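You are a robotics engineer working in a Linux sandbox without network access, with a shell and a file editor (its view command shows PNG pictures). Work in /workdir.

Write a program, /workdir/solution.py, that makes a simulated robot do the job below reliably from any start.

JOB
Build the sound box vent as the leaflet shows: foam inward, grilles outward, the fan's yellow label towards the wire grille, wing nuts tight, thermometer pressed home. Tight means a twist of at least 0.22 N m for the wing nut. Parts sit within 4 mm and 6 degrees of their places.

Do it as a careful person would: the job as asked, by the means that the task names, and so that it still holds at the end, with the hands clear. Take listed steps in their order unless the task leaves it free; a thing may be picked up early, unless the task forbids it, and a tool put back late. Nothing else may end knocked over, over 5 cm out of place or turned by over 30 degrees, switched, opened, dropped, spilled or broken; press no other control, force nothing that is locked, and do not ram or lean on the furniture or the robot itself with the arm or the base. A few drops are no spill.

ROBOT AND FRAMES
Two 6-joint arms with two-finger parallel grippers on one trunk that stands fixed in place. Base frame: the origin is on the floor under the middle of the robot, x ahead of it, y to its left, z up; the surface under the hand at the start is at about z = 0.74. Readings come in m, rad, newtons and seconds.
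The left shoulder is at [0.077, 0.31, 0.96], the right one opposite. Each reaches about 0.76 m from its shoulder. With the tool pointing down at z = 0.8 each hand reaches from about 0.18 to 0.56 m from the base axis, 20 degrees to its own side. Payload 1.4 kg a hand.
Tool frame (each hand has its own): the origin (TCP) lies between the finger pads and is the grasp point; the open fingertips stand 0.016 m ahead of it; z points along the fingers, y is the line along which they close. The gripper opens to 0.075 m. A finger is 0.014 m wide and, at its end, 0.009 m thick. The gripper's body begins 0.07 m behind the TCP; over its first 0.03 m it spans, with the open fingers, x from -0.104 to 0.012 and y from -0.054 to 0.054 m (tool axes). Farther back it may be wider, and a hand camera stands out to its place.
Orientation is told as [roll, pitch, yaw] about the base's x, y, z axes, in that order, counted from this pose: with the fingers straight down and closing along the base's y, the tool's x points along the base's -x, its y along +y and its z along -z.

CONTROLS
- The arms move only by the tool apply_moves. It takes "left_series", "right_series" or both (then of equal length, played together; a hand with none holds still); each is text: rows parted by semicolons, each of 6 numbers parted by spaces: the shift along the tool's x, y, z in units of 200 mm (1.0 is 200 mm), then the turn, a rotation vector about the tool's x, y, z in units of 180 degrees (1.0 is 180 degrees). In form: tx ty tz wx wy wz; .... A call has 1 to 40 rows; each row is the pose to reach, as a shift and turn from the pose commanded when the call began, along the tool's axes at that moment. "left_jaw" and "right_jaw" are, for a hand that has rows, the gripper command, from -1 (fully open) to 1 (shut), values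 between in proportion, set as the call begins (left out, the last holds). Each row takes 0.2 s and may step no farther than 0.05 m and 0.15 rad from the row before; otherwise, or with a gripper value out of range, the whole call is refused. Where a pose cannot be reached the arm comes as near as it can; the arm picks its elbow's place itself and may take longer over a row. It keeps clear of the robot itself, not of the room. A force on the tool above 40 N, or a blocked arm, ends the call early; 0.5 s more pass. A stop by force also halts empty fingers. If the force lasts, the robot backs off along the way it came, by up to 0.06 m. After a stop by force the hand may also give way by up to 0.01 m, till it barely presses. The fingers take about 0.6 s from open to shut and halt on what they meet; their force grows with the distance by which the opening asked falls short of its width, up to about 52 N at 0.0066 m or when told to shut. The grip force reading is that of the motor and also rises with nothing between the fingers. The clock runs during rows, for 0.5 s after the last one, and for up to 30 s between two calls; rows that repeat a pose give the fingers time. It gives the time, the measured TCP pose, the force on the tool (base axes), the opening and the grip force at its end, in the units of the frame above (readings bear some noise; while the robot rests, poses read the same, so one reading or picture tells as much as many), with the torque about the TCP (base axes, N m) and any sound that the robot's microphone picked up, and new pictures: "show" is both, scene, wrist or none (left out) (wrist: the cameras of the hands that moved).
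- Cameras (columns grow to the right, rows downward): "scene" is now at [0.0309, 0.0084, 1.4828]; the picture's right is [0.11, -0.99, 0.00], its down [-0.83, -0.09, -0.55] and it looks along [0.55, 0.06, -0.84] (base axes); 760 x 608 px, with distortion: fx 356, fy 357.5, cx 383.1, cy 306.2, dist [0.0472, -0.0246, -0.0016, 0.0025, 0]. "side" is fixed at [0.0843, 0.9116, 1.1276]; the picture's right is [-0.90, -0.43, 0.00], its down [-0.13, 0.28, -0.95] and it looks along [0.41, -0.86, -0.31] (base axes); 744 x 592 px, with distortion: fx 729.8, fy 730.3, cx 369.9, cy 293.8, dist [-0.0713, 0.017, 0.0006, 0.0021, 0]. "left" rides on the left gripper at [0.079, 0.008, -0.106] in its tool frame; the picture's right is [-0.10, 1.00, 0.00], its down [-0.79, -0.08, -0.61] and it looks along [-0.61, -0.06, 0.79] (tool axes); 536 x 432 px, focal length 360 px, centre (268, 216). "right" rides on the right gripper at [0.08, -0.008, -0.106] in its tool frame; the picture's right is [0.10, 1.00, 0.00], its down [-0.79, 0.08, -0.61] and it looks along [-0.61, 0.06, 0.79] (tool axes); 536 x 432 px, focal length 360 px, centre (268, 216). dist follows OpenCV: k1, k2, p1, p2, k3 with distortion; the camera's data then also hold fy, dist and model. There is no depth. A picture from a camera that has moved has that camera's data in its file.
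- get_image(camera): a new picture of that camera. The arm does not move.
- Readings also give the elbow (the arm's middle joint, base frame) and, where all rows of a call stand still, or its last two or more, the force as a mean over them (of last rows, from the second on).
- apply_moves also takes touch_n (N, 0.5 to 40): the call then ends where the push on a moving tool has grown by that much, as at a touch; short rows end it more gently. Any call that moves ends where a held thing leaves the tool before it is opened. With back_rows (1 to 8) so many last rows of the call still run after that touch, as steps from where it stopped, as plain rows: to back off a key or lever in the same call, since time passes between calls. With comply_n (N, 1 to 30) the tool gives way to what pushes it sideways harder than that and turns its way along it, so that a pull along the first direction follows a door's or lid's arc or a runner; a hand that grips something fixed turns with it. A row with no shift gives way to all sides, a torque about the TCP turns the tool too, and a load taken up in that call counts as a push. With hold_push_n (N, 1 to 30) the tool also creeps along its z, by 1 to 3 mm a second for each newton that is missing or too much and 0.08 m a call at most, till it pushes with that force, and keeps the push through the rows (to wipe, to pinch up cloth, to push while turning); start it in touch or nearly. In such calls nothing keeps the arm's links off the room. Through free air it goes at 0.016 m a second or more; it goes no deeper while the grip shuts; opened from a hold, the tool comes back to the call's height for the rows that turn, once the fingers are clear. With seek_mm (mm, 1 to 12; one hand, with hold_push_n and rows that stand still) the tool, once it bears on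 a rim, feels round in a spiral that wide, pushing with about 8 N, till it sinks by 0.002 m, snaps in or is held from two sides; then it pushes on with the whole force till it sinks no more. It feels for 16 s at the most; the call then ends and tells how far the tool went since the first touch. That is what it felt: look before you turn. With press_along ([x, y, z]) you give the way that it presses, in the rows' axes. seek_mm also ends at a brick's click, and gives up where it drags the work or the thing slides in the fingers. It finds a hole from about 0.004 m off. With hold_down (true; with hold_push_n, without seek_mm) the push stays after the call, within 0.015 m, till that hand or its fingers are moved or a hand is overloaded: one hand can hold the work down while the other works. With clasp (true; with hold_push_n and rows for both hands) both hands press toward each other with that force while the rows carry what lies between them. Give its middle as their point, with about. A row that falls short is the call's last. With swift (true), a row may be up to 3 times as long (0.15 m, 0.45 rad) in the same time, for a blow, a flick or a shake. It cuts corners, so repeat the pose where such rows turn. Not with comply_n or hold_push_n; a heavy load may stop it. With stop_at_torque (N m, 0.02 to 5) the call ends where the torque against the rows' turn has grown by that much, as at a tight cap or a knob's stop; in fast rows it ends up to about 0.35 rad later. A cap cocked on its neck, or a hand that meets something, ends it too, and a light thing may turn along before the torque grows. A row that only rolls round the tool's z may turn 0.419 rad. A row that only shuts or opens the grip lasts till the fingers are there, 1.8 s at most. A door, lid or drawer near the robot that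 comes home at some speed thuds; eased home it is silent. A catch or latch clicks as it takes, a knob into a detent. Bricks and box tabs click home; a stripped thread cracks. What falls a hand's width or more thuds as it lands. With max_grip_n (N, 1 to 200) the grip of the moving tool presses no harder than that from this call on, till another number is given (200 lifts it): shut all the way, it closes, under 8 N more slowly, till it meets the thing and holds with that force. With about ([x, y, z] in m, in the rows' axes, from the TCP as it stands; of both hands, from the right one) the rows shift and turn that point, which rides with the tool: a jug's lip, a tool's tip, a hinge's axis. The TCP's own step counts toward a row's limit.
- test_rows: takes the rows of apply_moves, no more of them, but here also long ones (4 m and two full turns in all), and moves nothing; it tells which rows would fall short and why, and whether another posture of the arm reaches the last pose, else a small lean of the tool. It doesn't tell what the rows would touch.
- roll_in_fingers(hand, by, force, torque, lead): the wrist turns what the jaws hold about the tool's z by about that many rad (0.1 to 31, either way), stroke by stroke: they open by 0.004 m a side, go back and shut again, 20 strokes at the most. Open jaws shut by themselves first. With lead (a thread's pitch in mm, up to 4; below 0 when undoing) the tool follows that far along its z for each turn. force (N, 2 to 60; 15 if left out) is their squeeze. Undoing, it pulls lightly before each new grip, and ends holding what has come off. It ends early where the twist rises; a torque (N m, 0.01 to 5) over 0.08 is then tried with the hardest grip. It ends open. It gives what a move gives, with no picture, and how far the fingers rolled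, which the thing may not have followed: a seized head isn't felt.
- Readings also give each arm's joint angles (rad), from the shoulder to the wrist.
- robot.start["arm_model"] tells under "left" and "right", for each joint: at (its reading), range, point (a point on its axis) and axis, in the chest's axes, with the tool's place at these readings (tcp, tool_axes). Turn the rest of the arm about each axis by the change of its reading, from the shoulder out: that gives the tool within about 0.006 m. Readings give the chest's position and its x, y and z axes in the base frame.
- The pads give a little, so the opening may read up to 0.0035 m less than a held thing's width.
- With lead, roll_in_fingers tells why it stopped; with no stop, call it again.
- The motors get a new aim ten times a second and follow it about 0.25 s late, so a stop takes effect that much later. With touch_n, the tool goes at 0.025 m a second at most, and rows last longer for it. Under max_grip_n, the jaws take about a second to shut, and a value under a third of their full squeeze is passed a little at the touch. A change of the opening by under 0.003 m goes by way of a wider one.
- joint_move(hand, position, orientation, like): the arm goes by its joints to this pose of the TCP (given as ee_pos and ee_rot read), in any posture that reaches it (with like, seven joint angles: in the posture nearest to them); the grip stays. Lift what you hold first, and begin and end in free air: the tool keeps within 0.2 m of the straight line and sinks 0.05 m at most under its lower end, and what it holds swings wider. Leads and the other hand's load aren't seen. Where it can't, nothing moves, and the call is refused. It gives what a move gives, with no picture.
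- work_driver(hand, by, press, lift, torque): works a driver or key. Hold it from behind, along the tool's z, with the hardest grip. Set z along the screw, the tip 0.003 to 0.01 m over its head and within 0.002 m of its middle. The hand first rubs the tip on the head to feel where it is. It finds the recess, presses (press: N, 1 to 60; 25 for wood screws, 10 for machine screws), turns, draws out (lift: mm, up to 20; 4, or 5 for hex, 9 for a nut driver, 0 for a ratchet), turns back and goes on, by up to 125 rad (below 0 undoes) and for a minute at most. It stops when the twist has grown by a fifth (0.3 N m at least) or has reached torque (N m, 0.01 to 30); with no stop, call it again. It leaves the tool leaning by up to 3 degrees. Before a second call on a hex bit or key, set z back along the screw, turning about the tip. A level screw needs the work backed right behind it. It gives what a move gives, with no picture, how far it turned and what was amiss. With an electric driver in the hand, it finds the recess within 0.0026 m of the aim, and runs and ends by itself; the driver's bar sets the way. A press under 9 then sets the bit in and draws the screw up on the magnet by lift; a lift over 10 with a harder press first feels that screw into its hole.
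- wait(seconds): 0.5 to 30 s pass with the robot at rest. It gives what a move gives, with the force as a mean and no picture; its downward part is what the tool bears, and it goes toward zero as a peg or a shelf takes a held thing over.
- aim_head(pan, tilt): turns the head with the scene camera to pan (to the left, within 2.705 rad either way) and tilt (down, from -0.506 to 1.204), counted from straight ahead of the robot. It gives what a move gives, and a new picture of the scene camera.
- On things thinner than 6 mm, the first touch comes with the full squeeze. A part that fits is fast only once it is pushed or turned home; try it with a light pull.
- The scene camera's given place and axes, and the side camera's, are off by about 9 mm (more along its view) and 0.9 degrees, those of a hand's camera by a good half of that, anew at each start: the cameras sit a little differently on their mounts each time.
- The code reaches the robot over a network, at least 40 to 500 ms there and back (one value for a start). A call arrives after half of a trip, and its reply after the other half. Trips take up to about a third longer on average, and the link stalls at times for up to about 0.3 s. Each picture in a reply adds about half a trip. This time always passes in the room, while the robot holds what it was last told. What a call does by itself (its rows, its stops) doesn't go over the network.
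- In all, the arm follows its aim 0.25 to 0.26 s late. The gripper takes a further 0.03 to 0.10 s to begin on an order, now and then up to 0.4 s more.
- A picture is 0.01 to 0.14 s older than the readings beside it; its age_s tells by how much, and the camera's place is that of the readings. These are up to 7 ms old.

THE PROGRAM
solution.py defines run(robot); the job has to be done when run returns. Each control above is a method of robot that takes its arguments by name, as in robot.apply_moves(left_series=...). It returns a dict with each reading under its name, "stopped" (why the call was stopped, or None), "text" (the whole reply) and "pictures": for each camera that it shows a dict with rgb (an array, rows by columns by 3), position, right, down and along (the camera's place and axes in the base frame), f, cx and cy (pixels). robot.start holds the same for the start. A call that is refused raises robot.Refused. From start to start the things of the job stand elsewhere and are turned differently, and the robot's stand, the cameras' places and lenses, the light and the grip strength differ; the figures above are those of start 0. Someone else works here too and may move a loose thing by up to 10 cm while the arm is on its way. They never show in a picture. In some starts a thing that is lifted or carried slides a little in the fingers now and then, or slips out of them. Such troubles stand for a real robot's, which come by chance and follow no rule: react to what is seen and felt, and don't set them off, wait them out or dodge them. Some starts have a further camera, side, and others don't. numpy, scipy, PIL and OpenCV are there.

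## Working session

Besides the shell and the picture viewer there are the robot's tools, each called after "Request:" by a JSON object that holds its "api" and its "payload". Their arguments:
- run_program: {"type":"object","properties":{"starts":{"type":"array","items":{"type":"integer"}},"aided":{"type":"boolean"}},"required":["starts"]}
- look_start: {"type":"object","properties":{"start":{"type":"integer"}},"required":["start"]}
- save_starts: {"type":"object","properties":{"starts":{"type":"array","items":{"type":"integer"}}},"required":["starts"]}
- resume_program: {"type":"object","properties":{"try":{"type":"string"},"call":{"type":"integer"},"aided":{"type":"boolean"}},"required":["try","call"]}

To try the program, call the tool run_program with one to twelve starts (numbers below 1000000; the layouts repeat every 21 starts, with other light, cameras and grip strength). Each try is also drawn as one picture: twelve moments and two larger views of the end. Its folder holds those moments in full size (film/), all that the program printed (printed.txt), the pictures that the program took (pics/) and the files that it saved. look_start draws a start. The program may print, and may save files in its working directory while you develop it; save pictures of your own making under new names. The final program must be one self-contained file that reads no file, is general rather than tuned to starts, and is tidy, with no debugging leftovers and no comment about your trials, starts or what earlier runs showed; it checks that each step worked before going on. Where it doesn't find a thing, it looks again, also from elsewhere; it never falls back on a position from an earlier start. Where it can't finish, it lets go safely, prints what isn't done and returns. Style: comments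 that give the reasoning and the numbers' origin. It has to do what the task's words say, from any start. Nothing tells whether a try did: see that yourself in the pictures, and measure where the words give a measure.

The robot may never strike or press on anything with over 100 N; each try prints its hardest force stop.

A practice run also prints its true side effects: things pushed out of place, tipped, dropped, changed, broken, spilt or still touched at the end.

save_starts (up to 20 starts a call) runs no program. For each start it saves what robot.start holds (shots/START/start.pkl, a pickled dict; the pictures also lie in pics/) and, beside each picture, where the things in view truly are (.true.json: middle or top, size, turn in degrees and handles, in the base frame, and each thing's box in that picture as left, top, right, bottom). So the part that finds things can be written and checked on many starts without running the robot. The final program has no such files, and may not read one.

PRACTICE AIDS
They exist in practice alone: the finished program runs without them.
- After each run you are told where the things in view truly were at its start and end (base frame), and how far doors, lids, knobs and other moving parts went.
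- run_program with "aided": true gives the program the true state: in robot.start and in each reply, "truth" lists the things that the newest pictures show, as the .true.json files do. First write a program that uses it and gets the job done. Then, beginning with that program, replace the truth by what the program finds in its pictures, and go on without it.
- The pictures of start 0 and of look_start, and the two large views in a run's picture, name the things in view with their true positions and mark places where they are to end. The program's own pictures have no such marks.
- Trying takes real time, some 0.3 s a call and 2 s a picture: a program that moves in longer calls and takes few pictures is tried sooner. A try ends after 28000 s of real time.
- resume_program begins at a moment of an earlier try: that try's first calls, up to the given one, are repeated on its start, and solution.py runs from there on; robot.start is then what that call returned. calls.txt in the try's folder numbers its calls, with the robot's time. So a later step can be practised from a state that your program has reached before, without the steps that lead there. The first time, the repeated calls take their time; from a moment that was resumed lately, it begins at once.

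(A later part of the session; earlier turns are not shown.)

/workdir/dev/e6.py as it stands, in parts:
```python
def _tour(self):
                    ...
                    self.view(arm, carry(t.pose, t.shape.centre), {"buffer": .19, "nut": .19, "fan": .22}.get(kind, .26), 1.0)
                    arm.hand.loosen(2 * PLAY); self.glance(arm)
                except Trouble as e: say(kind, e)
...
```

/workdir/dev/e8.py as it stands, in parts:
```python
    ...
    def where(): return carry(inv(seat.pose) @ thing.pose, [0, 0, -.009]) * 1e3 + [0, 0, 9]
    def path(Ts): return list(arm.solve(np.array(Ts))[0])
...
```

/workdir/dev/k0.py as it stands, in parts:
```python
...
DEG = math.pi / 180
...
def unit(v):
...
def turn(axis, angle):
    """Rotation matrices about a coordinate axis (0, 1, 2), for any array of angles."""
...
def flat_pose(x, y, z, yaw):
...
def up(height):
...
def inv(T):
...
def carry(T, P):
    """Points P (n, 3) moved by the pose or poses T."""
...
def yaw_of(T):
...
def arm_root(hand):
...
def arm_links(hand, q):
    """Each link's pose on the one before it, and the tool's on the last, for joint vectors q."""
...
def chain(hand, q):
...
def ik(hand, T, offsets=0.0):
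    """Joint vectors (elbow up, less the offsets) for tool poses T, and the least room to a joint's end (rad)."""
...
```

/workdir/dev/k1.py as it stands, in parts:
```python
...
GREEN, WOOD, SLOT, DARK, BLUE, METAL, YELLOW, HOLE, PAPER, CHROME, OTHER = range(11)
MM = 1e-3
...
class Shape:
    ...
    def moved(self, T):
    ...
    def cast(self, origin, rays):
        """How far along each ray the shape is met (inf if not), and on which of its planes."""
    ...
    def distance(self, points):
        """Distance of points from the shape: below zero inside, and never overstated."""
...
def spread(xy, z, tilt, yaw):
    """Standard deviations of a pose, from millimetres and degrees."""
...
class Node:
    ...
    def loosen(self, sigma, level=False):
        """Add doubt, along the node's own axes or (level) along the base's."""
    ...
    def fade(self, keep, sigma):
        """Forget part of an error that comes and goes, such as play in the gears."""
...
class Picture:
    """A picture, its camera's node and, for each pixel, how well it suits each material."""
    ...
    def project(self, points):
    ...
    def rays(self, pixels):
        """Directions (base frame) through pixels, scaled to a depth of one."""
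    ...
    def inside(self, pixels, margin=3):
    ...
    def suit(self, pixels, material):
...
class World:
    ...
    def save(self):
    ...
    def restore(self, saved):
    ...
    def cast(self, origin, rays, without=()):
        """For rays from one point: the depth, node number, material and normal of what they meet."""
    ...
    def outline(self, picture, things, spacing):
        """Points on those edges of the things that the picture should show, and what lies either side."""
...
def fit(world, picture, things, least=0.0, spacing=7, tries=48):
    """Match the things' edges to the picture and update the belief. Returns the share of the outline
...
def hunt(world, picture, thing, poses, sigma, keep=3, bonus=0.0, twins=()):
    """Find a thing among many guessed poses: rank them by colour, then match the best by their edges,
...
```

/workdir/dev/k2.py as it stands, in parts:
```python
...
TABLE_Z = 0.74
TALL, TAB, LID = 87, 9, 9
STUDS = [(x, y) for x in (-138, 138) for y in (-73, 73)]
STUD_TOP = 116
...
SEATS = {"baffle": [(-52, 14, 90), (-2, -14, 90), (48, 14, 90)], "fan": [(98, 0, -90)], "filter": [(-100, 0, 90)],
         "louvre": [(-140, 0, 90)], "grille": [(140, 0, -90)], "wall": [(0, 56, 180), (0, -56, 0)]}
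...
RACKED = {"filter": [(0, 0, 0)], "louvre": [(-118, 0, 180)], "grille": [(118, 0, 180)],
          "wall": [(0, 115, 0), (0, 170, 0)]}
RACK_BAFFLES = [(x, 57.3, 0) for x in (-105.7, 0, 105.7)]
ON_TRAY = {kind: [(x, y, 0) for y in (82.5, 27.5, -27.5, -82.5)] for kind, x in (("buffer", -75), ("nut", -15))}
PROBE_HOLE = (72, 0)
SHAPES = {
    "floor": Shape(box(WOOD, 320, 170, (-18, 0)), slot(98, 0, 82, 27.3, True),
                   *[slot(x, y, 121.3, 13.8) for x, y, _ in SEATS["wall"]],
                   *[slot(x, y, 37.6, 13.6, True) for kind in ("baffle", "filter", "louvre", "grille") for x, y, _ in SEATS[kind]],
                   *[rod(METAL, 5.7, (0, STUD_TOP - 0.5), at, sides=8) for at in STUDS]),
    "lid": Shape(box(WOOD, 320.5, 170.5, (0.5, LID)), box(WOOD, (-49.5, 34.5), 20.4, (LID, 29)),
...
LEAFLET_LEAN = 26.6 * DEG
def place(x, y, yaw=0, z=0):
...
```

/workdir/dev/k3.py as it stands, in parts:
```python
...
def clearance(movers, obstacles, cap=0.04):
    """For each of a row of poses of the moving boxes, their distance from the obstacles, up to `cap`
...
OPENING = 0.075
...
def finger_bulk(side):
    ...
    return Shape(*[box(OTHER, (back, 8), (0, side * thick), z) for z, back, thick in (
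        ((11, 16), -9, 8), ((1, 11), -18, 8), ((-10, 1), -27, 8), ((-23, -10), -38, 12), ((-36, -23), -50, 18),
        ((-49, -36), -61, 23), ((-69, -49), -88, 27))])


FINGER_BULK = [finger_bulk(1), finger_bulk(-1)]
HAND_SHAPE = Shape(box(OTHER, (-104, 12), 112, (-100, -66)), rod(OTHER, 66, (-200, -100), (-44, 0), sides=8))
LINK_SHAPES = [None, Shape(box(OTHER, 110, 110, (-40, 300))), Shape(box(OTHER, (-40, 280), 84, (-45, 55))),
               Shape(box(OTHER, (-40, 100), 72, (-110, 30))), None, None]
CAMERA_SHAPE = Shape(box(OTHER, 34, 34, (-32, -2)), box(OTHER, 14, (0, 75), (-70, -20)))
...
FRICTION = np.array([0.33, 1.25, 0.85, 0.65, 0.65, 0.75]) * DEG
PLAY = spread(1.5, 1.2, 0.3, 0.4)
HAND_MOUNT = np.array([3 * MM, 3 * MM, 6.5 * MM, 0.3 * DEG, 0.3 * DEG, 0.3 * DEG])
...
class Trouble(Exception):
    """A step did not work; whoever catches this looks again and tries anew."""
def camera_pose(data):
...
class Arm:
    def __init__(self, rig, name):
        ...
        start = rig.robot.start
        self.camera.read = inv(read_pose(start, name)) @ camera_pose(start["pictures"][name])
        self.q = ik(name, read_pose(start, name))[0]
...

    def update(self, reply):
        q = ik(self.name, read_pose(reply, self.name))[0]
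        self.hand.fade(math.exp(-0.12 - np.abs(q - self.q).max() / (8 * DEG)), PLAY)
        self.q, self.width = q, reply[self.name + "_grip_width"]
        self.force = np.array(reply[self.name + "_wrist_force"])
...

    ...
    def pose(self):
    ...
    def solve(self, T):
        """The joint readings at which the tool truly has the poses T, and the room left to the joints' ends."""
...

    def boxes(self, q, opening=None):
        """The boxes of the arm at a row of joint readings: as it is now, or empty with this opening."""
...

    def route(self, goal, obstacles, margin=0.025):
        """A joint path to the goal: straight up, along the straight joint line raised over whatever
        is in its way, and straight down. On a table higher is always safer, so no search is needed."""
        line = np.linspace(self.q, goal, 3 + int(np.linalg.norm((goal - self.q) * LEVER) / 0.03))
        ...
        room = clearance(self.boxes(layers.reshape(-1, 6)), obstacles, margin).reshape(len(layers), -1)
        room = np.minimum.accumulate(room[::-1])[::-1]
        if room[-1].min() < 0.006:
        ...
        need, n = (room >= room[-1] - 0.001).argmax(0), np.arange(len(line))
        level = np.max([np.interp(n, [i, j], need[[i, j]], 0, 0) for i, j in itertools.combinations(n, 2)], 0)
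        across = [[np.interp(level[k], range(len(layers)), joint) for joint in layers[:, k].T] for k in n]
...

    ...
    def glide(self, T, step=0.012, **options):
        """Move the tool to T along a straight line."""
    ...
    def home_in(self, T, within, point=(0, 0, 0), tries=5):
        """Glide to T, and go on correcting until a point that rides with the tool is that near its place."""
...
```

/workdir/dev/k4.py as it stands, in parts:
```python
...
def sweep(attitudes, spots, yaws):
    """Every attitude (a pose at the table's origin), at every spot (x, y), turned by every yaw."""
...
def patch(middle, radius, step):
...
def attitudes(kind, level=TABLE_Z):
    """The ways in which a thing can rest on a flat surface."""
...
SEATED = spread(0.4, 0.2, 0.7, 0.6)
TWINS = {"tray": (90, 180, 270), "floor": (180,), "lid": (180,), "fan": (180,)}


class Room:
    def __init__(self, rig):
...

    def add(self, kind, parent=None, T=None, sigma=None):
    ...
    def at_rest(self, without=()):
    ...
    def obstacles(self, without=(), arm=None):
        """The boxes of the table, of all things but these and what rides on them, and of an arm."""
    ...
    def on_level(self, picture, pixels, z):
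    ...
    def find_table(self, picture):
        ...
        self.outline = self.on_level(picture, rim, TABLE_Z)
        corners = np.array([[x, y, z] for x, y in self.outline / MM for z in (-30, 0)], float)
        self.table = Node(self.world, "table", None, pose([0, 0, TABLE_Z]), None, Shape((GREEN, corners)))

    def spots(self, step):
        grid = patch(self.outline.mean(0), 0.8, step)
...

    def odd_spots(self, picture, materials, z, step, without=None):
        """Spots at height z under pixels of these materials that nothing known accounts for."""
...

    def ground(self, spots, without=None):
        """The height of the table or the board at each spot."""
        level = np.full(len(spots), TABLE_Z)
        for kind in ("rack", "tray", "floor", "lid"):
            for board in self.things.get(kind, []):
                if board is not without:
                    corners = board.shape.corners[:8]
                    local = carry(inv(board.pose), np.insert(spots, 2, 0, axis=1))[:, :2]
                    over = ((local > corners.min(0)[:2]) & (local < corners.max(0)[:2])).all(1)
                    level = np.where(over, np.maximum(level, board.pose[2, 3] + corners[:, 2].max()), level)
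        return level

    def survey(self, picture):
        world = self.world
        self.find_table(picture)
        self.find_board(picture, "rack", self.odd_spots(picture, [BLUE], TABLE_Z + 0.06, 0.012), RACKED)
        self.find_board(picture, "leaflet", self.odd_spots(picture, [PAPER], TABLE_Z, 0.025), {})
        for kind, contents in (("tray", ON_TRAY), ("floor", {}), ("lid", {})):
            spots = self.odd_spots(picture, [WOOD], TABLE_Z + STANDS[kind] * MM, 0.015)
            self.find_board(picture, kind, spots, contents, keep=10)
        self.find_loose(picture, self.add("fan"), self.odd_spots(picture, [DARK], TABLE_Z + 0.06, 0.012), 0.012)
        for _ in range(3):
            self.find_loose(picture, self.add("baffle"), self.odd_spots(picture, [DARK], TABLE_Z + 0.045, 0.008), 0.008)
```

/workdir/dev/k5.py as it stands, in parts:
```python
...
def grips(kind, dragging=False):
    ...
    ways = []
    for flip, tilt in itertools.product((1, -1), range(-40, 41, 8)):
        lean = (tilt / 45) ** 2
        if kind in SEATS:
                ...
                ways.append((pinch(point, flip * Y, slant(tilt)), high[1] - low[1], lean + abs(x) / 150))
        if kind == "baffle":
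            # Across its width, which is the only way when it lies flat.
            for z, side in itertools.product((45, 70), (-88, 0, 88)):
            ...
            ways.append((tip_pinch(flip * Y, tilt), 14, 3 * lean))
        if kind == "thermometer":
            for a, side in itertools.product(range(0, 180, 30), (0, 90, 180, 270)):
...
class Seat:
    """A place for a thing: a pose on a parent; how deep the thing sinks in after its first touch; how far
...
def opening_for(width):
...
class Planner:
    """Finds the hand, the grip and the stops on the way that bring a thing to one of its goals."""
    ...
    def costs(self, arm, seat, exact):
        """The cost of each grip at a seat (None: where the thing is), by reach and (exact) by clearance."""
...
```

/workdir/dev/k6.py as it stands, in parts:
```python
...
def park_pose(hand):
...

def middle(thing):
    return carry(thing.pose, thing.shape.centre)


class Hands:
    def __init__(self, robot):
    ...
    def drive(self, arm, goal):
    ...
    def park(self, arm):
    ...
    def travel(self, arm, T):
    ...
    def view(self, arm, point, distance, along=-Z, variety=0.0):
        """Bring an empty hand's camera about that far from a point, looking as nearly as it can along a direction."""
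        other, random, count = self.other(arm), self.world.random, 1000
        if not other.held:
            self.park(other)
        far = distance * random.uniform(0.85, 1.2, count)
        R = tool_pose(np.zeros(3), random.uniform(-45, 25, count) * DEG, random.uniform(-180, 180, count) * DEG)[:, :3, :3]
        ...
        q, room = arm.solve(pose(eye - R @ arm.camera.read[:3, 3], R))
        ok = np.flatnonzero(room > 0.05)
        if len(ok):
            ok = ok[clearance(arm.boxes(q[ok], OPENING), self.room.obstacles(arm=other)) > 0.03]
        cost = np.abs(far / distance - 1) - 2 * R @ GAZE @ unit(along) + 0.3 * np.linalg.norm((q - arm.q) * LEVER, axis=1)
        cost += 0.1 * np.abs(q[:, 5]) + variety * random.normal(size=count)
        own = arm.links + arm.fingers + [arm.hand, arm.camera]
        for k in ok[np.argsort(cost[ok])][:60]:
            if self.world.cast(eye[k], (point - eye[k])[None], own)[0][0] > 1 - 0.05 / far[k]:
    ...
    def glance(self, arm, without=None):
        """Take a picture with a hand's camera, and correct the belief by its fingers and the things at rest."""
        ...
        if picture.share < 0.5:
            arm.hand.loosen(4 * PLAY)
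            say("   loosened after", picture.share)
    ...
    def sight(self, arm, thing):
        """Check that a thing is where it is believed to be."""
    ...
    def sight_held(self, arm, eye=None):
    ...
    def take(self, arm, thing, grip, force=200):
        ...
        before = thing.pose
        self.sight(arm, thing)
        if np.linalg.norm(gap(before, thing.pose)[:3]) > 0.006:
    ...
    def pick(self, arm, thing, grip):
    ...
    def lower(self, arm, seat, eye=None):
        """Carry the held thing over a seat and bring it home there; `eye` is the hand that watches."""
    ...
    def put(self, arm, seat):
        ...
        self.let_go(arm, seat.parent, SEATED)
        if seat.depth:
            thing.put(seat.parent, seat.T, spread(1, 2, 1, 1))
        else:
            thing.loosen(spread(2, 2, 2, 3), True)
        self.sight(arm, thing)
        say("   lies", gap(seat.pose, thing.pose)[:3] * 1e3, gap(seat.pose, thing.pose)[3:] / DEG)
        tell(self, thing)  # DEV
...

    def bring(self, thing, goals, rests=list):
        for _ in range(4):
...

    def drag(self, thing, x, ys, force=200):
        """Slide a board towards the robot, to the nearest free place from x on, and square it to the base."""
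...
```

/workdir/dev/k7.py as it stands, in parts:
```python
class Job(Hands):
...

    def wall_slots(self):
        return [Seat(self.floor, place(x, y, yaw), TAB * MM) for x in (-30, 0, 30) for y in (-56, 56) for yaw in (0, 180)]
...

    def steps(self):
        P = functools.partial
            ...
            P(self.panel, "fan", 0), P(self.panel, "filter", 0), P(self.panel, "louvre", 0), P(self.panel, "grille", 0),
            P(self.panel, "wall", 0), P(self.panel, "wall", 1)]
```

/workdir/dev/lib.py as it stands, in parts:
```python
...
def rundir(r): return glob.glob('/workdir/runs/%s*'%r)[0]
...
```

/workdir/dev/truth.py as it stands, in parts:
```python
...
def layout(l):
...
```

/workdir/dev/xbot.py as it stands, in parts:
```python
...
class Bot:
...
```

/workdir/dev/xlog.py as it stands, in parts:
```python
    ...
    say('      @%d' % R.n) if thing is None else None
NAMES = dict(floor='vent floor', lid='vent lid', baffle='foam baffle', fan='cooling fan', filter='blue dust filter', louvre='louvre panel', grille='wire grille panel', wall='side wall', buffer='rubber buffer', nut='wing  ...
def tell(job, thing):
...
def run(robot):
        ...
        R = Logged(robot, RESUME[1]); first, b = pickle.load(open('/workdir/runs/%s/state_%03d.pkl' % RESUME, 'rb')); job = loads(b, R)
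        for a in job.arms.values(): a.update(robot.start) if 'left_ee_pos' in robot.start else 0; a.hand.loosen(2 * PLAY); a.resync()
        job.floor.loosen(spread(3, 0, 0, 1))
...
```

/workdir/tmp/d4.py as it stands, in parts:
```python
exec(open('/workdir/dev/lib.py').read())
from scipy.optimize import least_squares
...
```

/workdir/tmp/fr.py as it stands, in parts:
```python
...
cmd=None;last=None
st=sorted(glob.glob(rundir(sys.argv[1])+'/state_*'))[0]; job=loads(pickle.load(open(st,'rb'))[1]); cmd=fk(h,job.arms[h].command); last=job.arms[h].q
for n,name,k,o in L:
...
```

```bash
cd /workdir; python - <<'E'
def sub(f,a,b,n=1):
    s=open('dev/'+f).read(); assert a in s,(f,a); open('dev/'+f,'w').write(s.replace(a,b) if n==0 else s.replace(a,b,n))
def between(f,a,b,new):
    s=open('dev/'+f).read(); i=s.index(a); j=s.index(b,i) if b else len(s); open('dev/'+f,'w').write(s[:i]+new+s[j:])
open('/workdir/dev/ed.py','w').write('''def sub(f,a,b,n=1):
    s=open('/workdir/dev/'+f).read(); assert a in s,(f,a); open('/workdir/dev/'+f,'w').write(s.replace(a,b) if n==0 else s.replace(a,b,n))
def between(f,a,b,new):
    s=open('/workdir/dev/'+f).read(); i=s.index(a); j=s.index(b,i) if b else len(s); open('/workdir/dev/'+f,'w').write(s[:i]+new+s[j:])
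''')
sub('k3.py','PLAY = spread(1.5, 1.2, 0.3, 0.4)','PLAY, JITTER = spread(3.5, 3, 0.6, 0.7), spread(0.6, 0.5, 0.12, 0.16)')
sub('k3.py','''        self.hand.fade(math.exp(-0.12 - np.abs(q - self.q).max() / (8 * DEG)), PLAY)
''','''        moved = np.abs(q - self.q).max()
        self.hand.fade(math.exp(-moved / (50 * DEG)), PLAY)
        self.hand.loosen(JITTER * min(moved / (0.3 * DEG), 1))
''')
sub('k6.py','arm.hand.loosen(4 * PLAY)','arm.hand.loosen(2 * PLAY)')
sub('xlog.py','a.hand.loosen(2 * PLAY)','a.hand.loosen(PLAY)')
between('k3.py','    def boxes(self, q','    def route(','''    def parts(self, T, opening):
        """The hand's parts, as (poses, shape) pairs, with the tool at the poses T."""
        fingers = [(T @ flat_pose(0, side * opening / 2, 0, 0), shape) for side, shape in zip((1, -1), FINGER_BULK)]
        return [(T, HAND_SHAPE), (T @ self.camera.read, CAMERA_SHAPE), *fingers]

    def boxes(self, q, opening=None):
        """The boxes of the arm at a row of joint readings: as it is now, or empty with this opening."""
        links = chain(self.name, q + self.offsets)
        T = links[-1] @ self.hand.T
        placed = [(link, shape) for link, shape in zip(links, LINK_SHAPES) if shape]
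        if opening is None:
            opening = max(self.width, self.jaw)
            if self.held:
                placed.append((T @ inv(self.pose) @ self.held.pose, self.held.shape))
        return boxes(placed + self.parts(T, opening))

''')
between('k3.py','        room = np.minimum.accumulate(room[::-1])','        level = np.max','''        # The other hand may be overhead; then the way must stay lower.
        for top in (19, 12, 7, 3, 1):
            least = np.minimum.accumulate(room[top - 1::-1])[::-1]
            need = (least >= least[-1] - 0.001).argmax(0)
            if least[-1].min() > 0.006 and all(room[:need[k] + 1, k].min() > min(room[0, k] - 0.005, 0.003) for k in (0, -1)):
                break
        else:
            raise Trouble("no free way")
        n = np.arange(len(line))
''')
sub('k3.py','and straight down. On a table higher is always safer, so no search is needed.','and straight down. On a table higher is safer, so no search is needed.')

# finding
between('k4.py','    def odd_spots(',None,'''    def ground(self, spots, without=None):
        """The height of the table, or of the board that lies there, at each spot."""
        level = np.full(len(spots), TABLE_Z)
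        for board in self.at_rest([without]):
            if board.name in BOARDS:
                corners = board.shape.corners[:8]
                local = carry(inv(board.pose), np.insert(spots, 2, board.pose[2, 3], axis=1))[:, :2]
                over = ((local > corners.min(0)[:2]) & (local < corners.max(0)[:2])).all(1)
                level = np.where(over, np.maximum(level, board.pose[2, 3] + corners[:, 2].max()), level)
        return level

    def odd_spots(self, picture, thing):
        """Spots on the table under pixels that have the thing's colour and that nothing known accounts for."""
        material, height, step = SIGNS[thing.name]
        mask = cv2.morphologyEx((picture.suits[..., material] > 0.5).astype(np.uint8), cv2.MORPH_OPEN, np.ones((2, 2)))
        pixels, found = np.argwhere(mask)[:, ::-1], []
        hidden = [node for node in self.world.nodes if thing in node.line]
        levels = np.unique(self.ground(patch(self.outline.mean(0), 0.8, 0.08), thing).round(2))
        for level in [TABLE_Z] if thing.name in BOARDS + ("leaflet",) else levels:
            z = level + height * MM
            spots = np.unique(np.round(self.on_level(picture, pixels, z) / (step * MM)), axis=0) * step * MM
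            spots = spots[self.table.shape.distance(np.insert(spots, 2, -0.015, axis=1)) < -0.005]
            if thing.name not in BOARDS + ("leaflet",):
                spots = spots[np.abs(self.ground(spots, thing) - level) < 0.007]
            seen = picture.project(np.insert(spots, 2, z, axis=1))
            known = self.world.cast(picture.camera.pose[:3, 3], picture.rays(seen), hidden)[2]
            found.append(spots[picture.suit(seen, known) < 0.5])
        return np.vstack(found)

    def find(self, picture, thing, near=None):
        """Find a thing, with what rides on it, anywhere or within 15 cm of a point. Returns the match's merit."""
        kind, shape, spots = thing.name, thing.shape, self.odd_spots(picture, thing)
        board = kind in BOARDS + ("leaflet",)
        if near is not None:
            spots = np.vstack([spots[np.linalg.norm(spots - near[:2], axis=1) < 0.15], patch(near, 0.01, 0.01)])
        if not len(spots):
            return 0
        poses = sweep(attitudes(kind), spots, np.arange(0, 360, 7.5 if board else 15) * DEG)
        if not board:
            poses[:, :2, 3] -= carry(poses, shape.centre)[:, :2] - poses[:, :2, 3]
            poses[:, 2, 3] += self.ground(carry(poses, shape.centre)[:, :2], thing) - TABLE_Z
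        # A panel mostly stands, and a part mostly lies near the board that it comes on.
        bonus = 0.3 * (poses[:, 2, 2] > 0.9) * (kind in SEATS)
        if kind in COMES_ON:
            bonus -= 2 * np.maximum(np.linalg.norm(poses[:, :3, 3] - middle(self.things[COMES_ON[kind]][0]), axis=1) - 0.3, 0)
        riders = {node: node.shape for node in self.at_rest() if node.parent is thing}
        thing.shape = Shape(*shape.solids, *[solid for node in riders for solid in node.shape.moved(node.T)])
        for node in riders:
            node.shape = None
        sigma = spread(8, 0.3, 0.05, 2.5) if board else spread(0.6 * SIGNS[kind][2], 0.5, 0.3, 8)
        merit = hunt(self.world, picture, thing, poses, sigma, 10 if board and near is None else 5, bonus, TWINS.get(kind, ()))
        for node, own in {**riders, thing: shape}.items():
            node.shape = own
        say("   find", kind, merit, *self.world.note, len(poses), middle(thing) * 1e3, thing.pose[:3, 2], yaw_of(thing.pose) / DEG)
        return merit

    def survey(self, picture):
        """Find all things but the thermometer in the head's picture, the large ones first."""
        self.find_table(picture)
        for kind, contents in (("rack", RACKED), ("leaflet", {}), ("tray", ON_TRAY), ("floor", {}), ("lid", {})):
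            board = self.add(kind)
            for name, places in contents.items():
                for at in places:
                    self.add(name, board, place(*at), SEATED if kind == "rack" else spread(1.5, 0.1, 0.1, 2))
            self.find(picture, board)
        for kind in ("fan", "baffle", "baffle", "baffle"):
            self.find(picture, self.add(kind))
''')
sub('k4.py','TWINS = {','''BOARDS = ("rack", "tray", "floor", "lid")
COMES_ON = dict(baffle="rack", fan="tray", thermometer="tray")
# What gives a thing away in a picture: a material, about how high that lies (mm), and how finely to search (mm).
SIGNS = dict(rack=(BLUE, 60, 12), leaflet=(PAPER, 0, 25), tray=(WOOD, 38, 15), floor=(WOOD, 18, 15), lid=(WOOD, 9, 15),
             fan=(DARK, 35, 12), baffle=(DARK, 40, 8), filter=(BLUE, 30, 10), louvre=(WOOD, 20, 12), grille=(WOOD, 20, 12),
             wall=(WOOD, 20, 15), buffer=(DARK, 7, 4), nut=(METAL, 8, 4), thermometer=(CHROME, 15, 6))
TWINS = {''')
sub('k4.py','''class Room:''','''def middle(thing):
    return carry(thing.pose, thing.shape.centre)


class Room:''')
sub('k6.py','''def middle(thing):
    return carry(thing.pose, thing.shape.centre)


''','')
between('k4.py','    def spots(self','    def ground(','''    def on_table(self, spots, margin):
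        return spots[self.table.shape.distance(np.insert(spots, 2, -0.2, axis=1)) < -margin]

''')
sub('k4.py','for z in (-30, 0)]','for z in (-400, 0)]')
sub('k4.py','''            spots = spots[self.table.shape.distance(np.insert(spots, 2, -0.015, axis=1)) < -0.005]
''','''            spots = self.on_table(spots, 0.01)
''')
E
python - <<'E'
exec(open('/workdir/dev/ed.py').read())
sub('k4.py','for z in (-400, 0)]','for z in (-30, 0)]')
sub('k4.py','''        return spots[self.table.shape.distance(np.insert(spots, 2, -0.2, axis=1)) < -margin]''','''        sides = self.table.shape.planes[np.abs(self.table.shape.planes[:, 2]) < 0.5]
        return spots[(spots @ sides[:, :2].T + sides[:, 3]).max(1) < -margin]''')
sub('k5.py','range(-40, 41, 8)):\n        lean','range(-64, 65, 8)):\n        lean')
sub('k5.py','''        if kind == "baffle":
''','''        if abs(tilt) > 40:
            continue
        if kind == "baffle":
''')
s=open('/workdir/dev/k5.py').read()
s+='''
    def meeting(self, goals):
        """A hand-over on the way to a goal: the giver and its grip, the taker and its grip, and the thing's pose in the air."""
        arms, ways, random = self.arms, self.ways, self.room.world.random
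        first = np.array([self.costs(arm, None, True) for arm in arms]) + ways.cost
        last = np.min([[self.costs(arm, seat, True) for arm in arms] for seat in goals], 0) + ways.cost
        pairs = []
        for a, g in np.argwhere(first < np.sort(first.ravel())[min(60, first.size - 1)]):
            h = np.flatnonzero(np.isfinite(last[1 - a]))
            giving = boxes(arms[a].parts(ways.pose[g], opening_for(ways.width[g])))
            spare = np.min([clearance(boxes(arms[1 - a].parts(ways.pose[h] @ up(-back), opening_for(ways.width[h]))), giving, 0.02)
                            for back in (0, 0.02)], 0)
            pairs += [(first[a, g] + last[1 - a, k] + 0.01 / s, a, g, k) for k, s in zip(h, spare) if s > 0.003]
        airs = pose(random.uniform([0.27, -0.15, 0.9], [0.45, 0.15, 1.1], (6000, 3)), Rotation.random(6000, random).as_matrix())
        for _, a, g, h in sorted(pairs)[:40]:
            (q, room), (p, more) = [arm.solve(airs @ ways.pose[k] @ up(np.array([[0], [-0.06]]))) for arm, k in ((arms[a], g), (arms[1 - a], h))]
            room = np.minimum(room, more).min(0)
            for k in np.argsort(-room)[:12]:
                giving, taking = arms[a].boxes(q[:1, k], ways.width[g]), arms[1 - a].boxes(p[:, k], opening_for(ways.width[h]))
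                if room[k] > 0.15 and min(clearance(both, self.around).min() for both in (giving, taking)) > 0.03 \\
                        and (clearance(taking, (giving[0][0], giving[1])) > [0.002, 0.025]).all():
                    say("  meeting", arms[a].name, ways.pose[g, :3, 1:3].T, ways.pose[h, :3, 1:3].T, airs[k, :3, 3] * 1e3, room[k], q[0, k] / DEG, p[0, k] / DEG)
                    return arms[a], self.grip(g), arms[1 - a], self.grip(h), airs[k]
        return None
'''
open('/workdir/dev/k5.py','w').write(s)
sub('k6.py','far = distance * random.uniform(0.85, 1.2, count)','far = distance * random.uniform(0.7, 1.3, count)')
sub('k6.py','self.world.random, 1000','self.world.random, 2000')
sub('k6.py','''        ok = np.flatnonzero(room > 0.05)
        if len(ok):
            ok = ok[clearance(arm.boxes(q[ok], OPENING), self.room.obstacles(arm=other)) > 0.03]
''','')
sub('k6.py','''        own = arm.links''','''        ok = np.flatnonzero(room > 0.05)
        ok = ok[np.argsort(cost[ok])][:400]
        own = arm.links''')
sub('k6.py','for k in ok[np.argsort(cost[ok])][:60]:','for k in ok[clearance(arm.boxes(q[ok], OPENING), self.room.obstacles(arm=other)) > 0.03]:')
sub('k6.py','cost = np.abs(far / distance - 1)','cost = 2 * np.abs(far / distance - 1)')
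between('k6.py','    def bring(self','    def drag(self','''    def hand_over(self, giver, taker, grip, air):
        thing = giver.held
        self.travel(giver, air @ inv(thing.pose) @ giver.pose)
        self.sight_held(giver)
        taker.jaw = opening_for(grip.width)
        self.drive(taker, taker.solve(thing.pose @ grip.pose @ up(-0.06))[0])
        for back in (0.03, 0.015):
            picture = self.glance(taker)
            share = fit(self.world, picture, giver.fingers + [thing], 0.3, tries=150)
            say("   met", share)
            snap(self, picture, thing)  # DEV
            if share < 0.3:
                raise Trouble("the hands do not find each other")
            taker.home_in(thing.pose @ grip.pose @ up(-back), 0.002, tries=2)
        taker.home_in(thing.pose @ grip.pose, 0.0012, tries=3)
        self.close(taker, thing, grip)
        giver.held = None
        giver.set_jaw(opening_for(giver.width))
        giver.glide(giver.pose @ up(-0.05))

    def overview(self):
        for arm in self.arms.values():
            self.park(arm)
        return self.rig.picture("scene")

    def locate(self, thing):
        """Find a thing anew from close by. Where it is not near its last place, the head looks for it all over the table."""
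        for attempt in range(5):
            if attempt in (2, 4):
                self.room.find(self.overview(), thing)
            arm = self.arms["left" if middle(thing)[1] > 0 else "right"]
            # A standing panel is seen aslant, so that its face shows.
            face = thing.pose[:3, 1] * (thing.name in SEATS and thing.pose[2, 2] > 0.9)
            along = face * np.sign(face @ (middle(thing) - arm_root(arm.name))) - Z
            self.view(arm, middle(thing), min(0.19 + thing.shape.radius, 0.32) + 0.05 * (attempt == 1), along, 0.1 * attempt)
            picture, saved = self.glance(arm, thing), self.world.save()
            merit = self.room.find(picture, thing, middle(thing))
            snap(self, picture, thing)  # DEV
            if merit < 1.3:
                self.world.restore(saved)
            elif picture.inside(picture.project(middle(thing)), 30) and (
                    thing.name != "fan" or abs(unit(middle(thing) - picture.camera.pose[:3, 3]) @ thing.pose[:3, 1]) > 0.3):
                tell(self, thing)  # DEV
                return
        raise Trouble(f"the {thing.name} cannot be found")

    def recover(self):
        """After trouble: open a hand that has lost its load, and lift both hands clear. Returns the hand that still holds."""
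        for arm in self.arms.values():
            if arm.held and arm.width < arm.held_width - 0.004:
                arm.held.put(None, pose([*middle(arm.held)[:2], TABLE_Z + 0.03], turn(2, yaw_of(arm.held.pose))), np.zeros(6))
                arm.held = None
            if not arm.held and arm.jaw == 0:
                arm.set_jaw(opening_for(max(arm.width, 0.02)))
            q, room = arm.solve(up(np.linspace(0.008, 0.04, 5)) @ arm.pose)
            if arm.pose[2, 3] < 0.93 and room[0] > 0:
                arm.follow(list(q[room > 0]), learn=False)
        return next((arm for arm in self.arms.values() if arm.held), None)

    def bring(self, thing, goals, rests, finish=None):
        """Bring a thing to one of the goals, whatever regrips, searches and new tries that takes."""
        holder, unsure = None, thing.parent is None
        for _ in range(10):
            try:
                if unsure and not holder:
                    self.locate(thing)
                planner = Planner(self.room, thing, holder)
                leg = planner.leg(goals) or planner.leg(goals, rests(thing))
                if leg:
                    arm, grip, seat = leg
                    if not holder:
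                        self.pick(arm, thing, grip)
                    if seat in goals:
                        (finish or self.put)(arm, seat)
                        return seat
                    self.put(arm, seat)
                    holder, unsure = None, not seat.depth
                    continue
                meeting = planner.meeting(goals)
                if not meeting:
                    raise Trouble("no way to bring the " + thing.name)
                giver, grip, taker, other_grip, air = meeting
                if not holder:
                    self.pick(giver, thing, grip)
                self.hand_over(giver, taker, other_grip, air)
                holder = taker
            except Trouble as trouble:
                say("  TROUBLE", trouble, self.rig.robot.n)
                holder, unsure = self.recover(), True
        raise Trouble(f"the {thing.name} could not be put in its place")

''')
between('k7.py','    def wall_slots','    def steps','''    def rests(self, thing):
        """Free places where a thing can be put down to be gripped anew: slots first, since a panel stands safe there."""
        rack, yaws, seats = self.room.things["rack"][0], range(0, 360, 45), []
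        if thing.name in SEATS and thing.name not in ("wall", "fan"):
            slots = [(rack, x, y) for x, y, _ in RACK_BAFFLES + RACKED["filter"] + RACKED["louvre"] + RACKED["grille"]]
            slots += [(self.floor, x, y) for x in (-30, 0, 30) for y in (-56, 56)]
            seats += [Seat(board, place(x, y, yaw), TAB * MM) for board, x, y in slots for yaw in (0, 180)]
        if thing.name in ("buffer", "nut"):
            seats += [Seat(self.lid, place(x, y, yaw, LID)) for x in (-60, 0, 60) for y in (-55, 55) for yaw in yaws]
        elif thing.name != "lid":
            way = attitudes(thing.name, 0)[-1 if thing.name == "thermometer" else 0]
            spots = self.room.on_table(patch(np.array([0.42, 0]), 0.6, 0.07), 0.06)
            seats += [Seat(self.room.table, T, cost=1) for T in sweep([way], spots[spots[:, 0] < 0.55], np.array(yaws) * DEG)]
        # The thing must fit there, with 25 mm to spare on the table, and be free to be lifted out.
        poses = np.array([up(seat.depth + (0.002 if seat.depth else 0.025)) @ seat.pose for seat in seats]).reshape(-1, 4, 4)
        room = clearance(boxes([(poses, thing.shape)]), self.room.obstacles([thing]))
        return [seat for seat, spare in zip(seats, room) if spare > (0.0015 if seat.depth else 0.0245)]

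    def panel(self, kind, k):
        self.bring(self.room.things[kind][k], self.seats(kind, k, kind in ("baffle", "filter")), self.rests)

    def close_lid(self):
        self.locate(self.lid)
        seat = Seat(self.floor, place(0, 0, 0, TALL), (STUD_TOP - TALL) * MM)
        for _ in range(3):
            if Planner(self.room, self.lid).leg([seat]):
                break
            y = self.lid.pose[1, 3]
            self.drag(self.lid, 0.5, [y + math.copysign(d, y) for d in (0.04, 0.02, 0, -0.02)], 6)
        self.bring(self.lid, [seat], self.rests)

    def studs(self, kind, height, twist=0.0):
        """Seats on each stud that has no such part yet, with the part's foot that high above the floor."""
        taken = [middle(thing) for thing in self.room.things[kind] if thing.parent is self.floor]
        return [Seat(self.floor, place(x, y, yaw, height), (STUD_TOP - height) * MM, twist=twist) for x, y in STUDS for yaw in range(0, 360, 20 if twist else 360)
                if all(np.linalg.norm(carry(self.floor.pose, np.array([x, y, height]) * MM) - p) > 0.05 for p in taken)]

    def buffer(self, k):
        self.bring(self.room.things["buffer"][k], self.studs("buffer", TALL + LID), self.rests)

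    def nut(self, k):
        self.bring(self.room.things["nut"][k], self.studs("nut", STUD_TOP - 4, -math.pi), self.rests)

    def thermometer(self):
        thing = self.room.things["thermometer"][0]
        self.bring(thing, [Seat(self.lid, place(*PROBE_HOLE, yaw, LID + 4), 0.026) for yaw in range(0, 360, 30)], self.rests)

''')
sub('k7.py','P(self.panel, "wall", 1)]','''P(self.panel, "wall", 1), self.close_lid] + [
            P(self.buffer, k) for k in range(4)] + [P(self.nut, k) for k in range(4)] + [self.thermometer]''')
E
cat > /workdir/dev/mock.py <<'E'
# kinematic dry run of the whole job on true layouts: python mock.py verbose layouts...
exec(open('/workdir/dev/lib.py').read()); exec(open('/workdir/dev/truth.py').read())
V=int(sys.argv[1]); _s=say; L=[]
def say(*a):
    if V>1 or 'TROUBLE' in a[0] or V and ('plan' in a[0] or 'meeting' in a[0]): _s(*a)
def tell(*a): pass
class R:
    n=0
    def __init__(s,l): s.start=pickle.load(open(f'/workdir/shots/{l}/start.pkl','rb'))
def setq(arm,q,w=None):
    arm.q=np.array(q); arm.command=arm.q.copy()
    if w is not None: arm.width=w
    for node,T in zip(arm.links+[arm.hand],arm_links(arm.name,arm.q)): node.read=T
    for node,side in zip(arm.fingers,(1,-1)): node.read=pose([0,side*arm.width/2,0])
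def follow(arm,path,learn=True,jaw=None,**o):
    R.n+=1; R.rows+=len(path)+4
    if jaw: arm.jaw=jaw
    setq(arm,path[-1],jaw if jaw else None); return {'stopped':None}
Arm.follow=follow; Arm.relax=lambda a:0; Arm.seek=lambda a:0
def set_jaw(a,w,**o): a.jaw=w; setq(a,a.q,w or a.want); R.n+=1; R.rows+=6
Arm.set_jaw=set_jaw
_close=Hands.close
def close(s,arm,thing,grip,force=200): arm.want=grip.width; _close(s,arm,thing,grip,force); L.append(thing.name[:3]+arm.name[0].upper())
Hands.close=close
Hands.glance=lambda s,*a: None; Hands.confirm=lambda s,*a: True; Hands.overview=lambda s: None
_find=Room.find; Room.find=lambda s,*a: 3; fit=lambda *a,**k: 1
def locate(s,thing):
    arm=s.arms["left" if middle(thing)[1] > 0 else "right"]; s.view(arm,middle(thing),min(0.19 + thing.shape.radius, 0.32))
Hands.locate=locate
def build(l):
    job=Job(R(l)); room=job.room; D=layout(l)
    pic=Picture(job.rig.robot.start['pictures']['scene'],job.rig.head); job.rig.head.read=camera_pose(job.rig.robot.start['pictures']['scene']); room.find_table(pic)
    for a in job.arms.values(): setq(a,ik(a.name,park_pose(a.name))[0]); a.camera.T=np.eye(4)
    def P(t,z): return flat_pose(*t['centre'][:2],z,t['yaw']*DEG)
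    rack=room.add('rack',None,P(D['blue dust filter'][0],.758)); b=np.array([t['centre'] for t in D['rubber buffer']]); c=b.mean(0); d=b[b[:,1].argmax()]-b[b[:,1].argmin()]
    tray=room.add('tray',None,flat_pose(*c[:2],.778,math.atan2(d[1],d[0])-math.pi/2)@pose([.075,0,0]))
    for board,C in((rack,RACKED),(tray,ON_TRAY)):
        for n,pl in C.items():
            for at in pl: room.add(n,board,place(*at))
    job.floor=room.add('floor',None,P(D['vent floor'][0],.758)); job.lid=room.add('lid',None,P(D['vent lid'][0],.74))
    room.add('leaflet',None,flat_pose(job.lid.pose[0,3]+.115,job.lid.pose[1,3]+.07,.74,0)@pose(R=turn(1,LEAFLET_LEAN)))
    for n,k in(('fan','cooling fan'),('baffle','foam baffle')):
        for t in D[k]:
            T=P(t,0)@pose(R=turn(0,t['tilt']*DEG))@pose(R=turn(2,math.pi*(n=='fan'))); T[:3,3]=t['centre']-T[:3,:3]@SHAPES[n].centre; room.add(n,None,T)
    rnd=np.random.default_rng(l); at=tray.pose@pose([[.17,.06,0],[0,-.17,0],[.21,0,0]][l%3])
    room.add('thermometer',None,flat_pose(*at[:2,3],0,rnd.uniform(0,7))@attitudes('thermometer')[[1,2,3,1,2][l%5]])
    return job
for l in map(int,sys.argv[2:]):
    job=build(l); L.clear(); R.n=R.rows=0; t=time.time(); bad=[]
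    for k,step in list(enumerate(job.steps()))[1:]:
        try: step()
        except Trouble as e:
            bad.append((k,str(e)))
            for a in job.arms.values():
                if a.held: a.held.put(None,pose([0,0,-5]),np.zeros(6)); a.held=None
    print(l,' '.join(L),bad,'calls',R.n,'rows',R.rows,'cpu %.0f'%(time.time()-t),flush=True)
E
cd /workdir; export OMP_NUM_THREADS=1 OPENBLAS_NUM_THREADS=1; timeout 500 python dev/mock.py 1 7 2>&1 | cut -c1-220
```

```text
  plan floor ((right [0.0 -74.0 9.0] [0.0 0.0 -1.0] 1)) 17.36 6
  TROUBLE no way to bring the baffle 18
  TROUBLE no way to bring the baffle 20
  TROUBLE no way to bring the baffle 22
  TROUBLE no way to bring the baffle 24
  TROUBLE no way to bring the baffle 26
  TROUBLE no way to bring the baffle 28
  TROUBLE no way to bring the baffle 30
  TROUBLE no way to bring the baffle 32
  TROUBLE no way to bring the baffle 34
  TROUBLE no way to bring the baffle 36
  plan baffle ((left [0.0 0.0 75.0] [0.0 0.0 -1.0] 2)) 2.37 2
  plan baffle ((left [-20.0 0.0 75.0] [0.5 0.0 -0.8] 1)) 3.37 2
  plan fan ((right [0.0 0.0 58.8] [-0.3 -0.0 -1.0] 1)) 2.59 2
  plan filter ((left [0.0 0.0 75.0] [0.3 0.0 -1.0] 1)) 2.65 2
  plan louvre ((left [0.0 1.5 75.0] [-0.1 -0.0 -1.0] 21) (right [-20.0 1.5 75.0] [0.3 0.0 -1.0] 1)) 5.44 16
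  plan louvre ((right [-20.0 1.5 75.0] [0.3 0.0 -1.0] 1)) 2.93 2
  plan grille ((left [0.0 1.5 75.0] [-0.6 -0.0 -0.8] 1)) 3.57 2
  TROUBLE no way to bring the wall 138
  TROUBLE no way to bring the wall 140
  TROUBLE no way to bring the wall 141
  TROUBLE no way to bring the wall 142
  TROUBLE no way to bring the wall 143
  TROUBLE no way to bring the wall 144
  TROUBLE no way to bring the wall 145
  TROUBLE no way to bring the wall 146
  TROUBLE no way to bring the wall 147
  TROUBLE no way to bring the wall 148
  plan wall ((left [-60.0 2.2 75.0] [0.1 0.0 -1.0] 1)) 2.98 2
  plan lid ((right [-3.0 -7.8 30.3] [0.0 0.6 -0.8] 1)) 31.72 19
  plan buffer ((right [0.0 -0.1 18.1] [0.0 0.1 -1.0] 4)) 3.67 4
  plan buffer ((right [0.0 -0.1 18.1] [0.0 0.1 -1.0] 3)) 3.70 3
  plan buffer ((right [-0.0 -0.1 18.1] [0.0 0.1 -1.0] 1)) 3.75 2
  plan buffer ((right [0.0 2.3 18.8] [0.0 -0.3 -1.0] 7) (left [0.0 -0.1 18.1] [0.0 0.1 -1.0] 1)) 8.71 70
  TROUBLE no way to bring the buffer 228
  TROUBLE no way to bring the buffer 230
  TROUBLE no way to bring the buffer 232
  TROUBLE no way to bring the buffer 234
  TROUBLE no way to bring the buffer 236
  TROUBLE no way to bring the buffer 238
  TROUBLE no way to bring the buffer 240
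  TROUBLE no way to bring the buffer 242
  TROUBLE no way to bring the buffer 244
  plan nut ((right [2.0 0.0 17.1] [0.0 0.0 -1.0] 48)) 3.80 10
  plan nut ((right [2.0 0.0 17.1] [0.0 0.0 -1.0] 47)) 3.81 6
  plan nut ((right [-0.1 0.0 18.1] [0.1 0.0 -1.0] 12)) 3.97 3
  plan nut ((right [-0.1 0.0 18.1] [0.1 0.0 -1.0] 30) (left [4.5 0.0 19.1] [-0.4 0.0 -0.9] 17)) 9.64 17
  TROUBLE no way to bring the nut 297
  TROUBLE no way to bring the nut 299
  TROUBLE no way to bring the nut 301
  TROUBLE no way to bring the nut 303
  TROUBLE no way to bring the nut 305
  TROUBLE no way to bring the nut 307
  TROUBLE no way to bring the nut 309
  TROUBLE no way to bring the nut 311
  TROUBLE no way to bring the nut 313
  plan thermometer ((right [0.0 3.0 16.6] [0.0 -0.3 -1.0] 10)) 3.46 4
7 floR bafL bafL fanR filL louL louR griL walL lidR bufR bufR bufR bufR nutR nutR nutR nutR theR [(3, 'the baffle could not be put in its place'), (10, 'the wall could not be put in its place'), (12, 'the lid cannot be d
```

```bash
cd /workdir; export OMP_NUM_THREADS=1 OPENBLAS_NUM_THREADS=1; python - <<'E'
exec(open('/workdir/dev/ed.py').read())
sub('k3.py','((11, 16), -9, 8), ((1, 11), -18, 8)','((13, 16), -5, 8), ((8, 13), -11, 8), ((1, 8), -18, 8)')
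between('k6.py','        if seat.depth:\n            thing.put(seat.parent, seat.T, spread(1, 2','        self.sight(arm, thing)','''        if seat.depth:
            thing.put(seat.parent, seat.T, spread(1, 2, 1, 1))
        else:
            thing.put(seat.parent, pose([*thing.T[:2, 3], seat.T[2, 3]], seat.T[:3, :3]), np.zeros(6))
            thing.loosen(spread(2, 0.3, 0.3, 4), True)
''')
sub('mock.py',"for l in map(int","""_meet=Planner.meeting
def meeting(s,goals):
    r=_meet(s,goals)
    if not r:
        for seat in [None]+goals[:2]:
            print('   why',s.thing.name,(seat.pose if seat else s.thing.pose)[:3,3],[[(int(np.isfinite(s.costs(a,seat,e)).sum())) for e in(0,1)] for a in s.arms])
        pickle.dump((s,goals),open('/workdir/tmp/why.pkl','wb')) if 0 else 0
        raise Stop("no way for the "+s.thing.name)
    return r
class Stop(Exception): pass
Planner.meeting=meeting
if __name__=='__main__':
  for l in map(int""")
s=open('dev/mock.py').read(); i=s.index("    job=build(l); L.clear"); s=s[:i]+s[i:].replace('except Trouble as e','except (Trouble,Stop) as e'); open('dev/mock.py','w').write(s)
E
timeout 500 python dev/mock.py 1 7 2>&1 | cut -c1-320; python - <<'E'
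exec(open('/workdir/dev/lib.py').read())
for s in range(42,53):
    try:
        d=rundir('008_start%d'%s); f=sorted(glob.glob(d+'/state_*'))[-1]; j=load_state('008_start%d'%s,int(f[-7:-4])); say(s%21,j.room.things['leaflet'][0].pose[:2,3]*1e3,yaw_of(j.room.things['leaflet'][0].pose)/DEG,j.room.things['lid'][0].pose[:2,3]*1e3,j.room.outline.min(0)*1e3,j.room.outline.max(0)*1e3)
    except Exception as e: print(s,repr(e))
E
```

```text
  plan floor ((right [0.0 -74.0 9.0] [0.0 0.0 -1.0] 1)) 17.36 6
   why baffle [0.79 0.24 0.75] [[0, 0], [0, 0]]
   why baffle [ 0.38 -0.08  0.76] [[45, 39], [77, 52]]
   why baffle [ 0.38 -0.08  0.76] [[45, 39], [77, 52]]
  plan baffle ((left [0.0 0.0 75.0] [0.0 0.0 -1.0] 2)) 2.37 2
  plan baffle ((left [-20.0 0.0 75.0] [0.5 0.0 -0.8] 1)) 3.37 2
  plan fan ((right [0.0 0.0 58.8] [-0.3 -0.0 -1.0] 1)) 2.59 2
  plan filter ((left [0.0 0.0 75.0] [0.3 0.0 -1.0] 1)) 2.65 2
  plan louvre ((left [0.0 1.5 75.0] [-0.1 -0.0 -1.0] 21) (right [-20.0 1.5 75.0] [0.3 0.0 -1.0] 1)) 5.44 16
  plan louvre ((right [-20.0 1.5 75.0] [0.3 0.0 -1.0] 1)) 2.93 2
  plan grille ((left [0.0 1.5 75.0] [-0.6 -0.0 -0.8] 1)) 3.57 2
   why wall [0.56 0.29 0.76] [[125, 87], [0, 0]]
   why wall [ 0.43 -0.03  0.76] [[161, 15], [230, 47]]
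  plan wall ((left [-60.0 2.2 75.0] [0.1 0.0 -1.0] 1)) 2.98 2
  plan lid ((right [-3.0 -7.8 30.3] [0.0 0.6 -0.8] 1)) 31.72 19
  plan buffer ((right [0.0 -0.1 18.1] [0.0 0.1 -1.0] 4)) 3.67 4
  plan buffer ((right [0.0 -0.1 18.1] [0.0 0.1 -1.0] 3)) 3.70 3
  plan buffer ((right [-0.0 -0.1 18.1] [0.0 0.1 -1.0] 1)) 3.75 2
  plan buffer ((right [0.0 2.3 18.8] [0.0 -0.3 -1.0] 7) (left [0.0 -0.1 18.1] [0.0 0.1 -1.0] 1)) 8.71 71
  plan buffer ((left [0.0 -0.1 18.1] [0.0 0.1 -1.0] 1)) 3.76 4
  plan nut ((right [2.0 0.0 17.1] [0.0 0.0 -1.0] 48)) 3.80 10
  plan nut ((right [2.0 0.0 17.1] [0.0 0.0 -1.0] 47)) 3.81 6
  plan nut ((right [-0.1 0.0 18.1] [0.1 0.0 -1.0] 12)) 3.97 3
  plan nut ((right [-2.3 0.0 18.8] [0.3 0.0 -1.0] 21) (left [0.1 0.0 18.1] [-0.1 0.0 -1.0] 17)) 9.15 30
  plan nut ((left [0.1 0.0 18.1] [-0.1 0.0 -1.0] 17)) 3.95 7
  plan thermometer ((right [0.0 4.5 16.0] [0.0 -0.4 -0.9] 10)) 3.22 4
7 floR bafL bafL fanR filL louL louR griL walL lidR bufR bufR bufR bufR bufL nutR nutR nutR nutR nutL theR [(3, 'no way for the baffle'), (10, 'no way for the wall'), (12, 'the lid cannot be drawn nearer')] calls 293 rows 3366 cpu 23
42 IndexError('list index out of range')
43 IndexError('list index out of range')
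44 IndexError('list index out of range')
45 IndexError('list index out of range')
46 IndexError('list index out of range')
47 IndexError('list index out of range')
48 IndexError('list index out of range')
49 IndexError('list index out of range')
50 IndexError('list index out of range')
51 IndexError('list index out of range')
52 IndexError('list index out of range')
```

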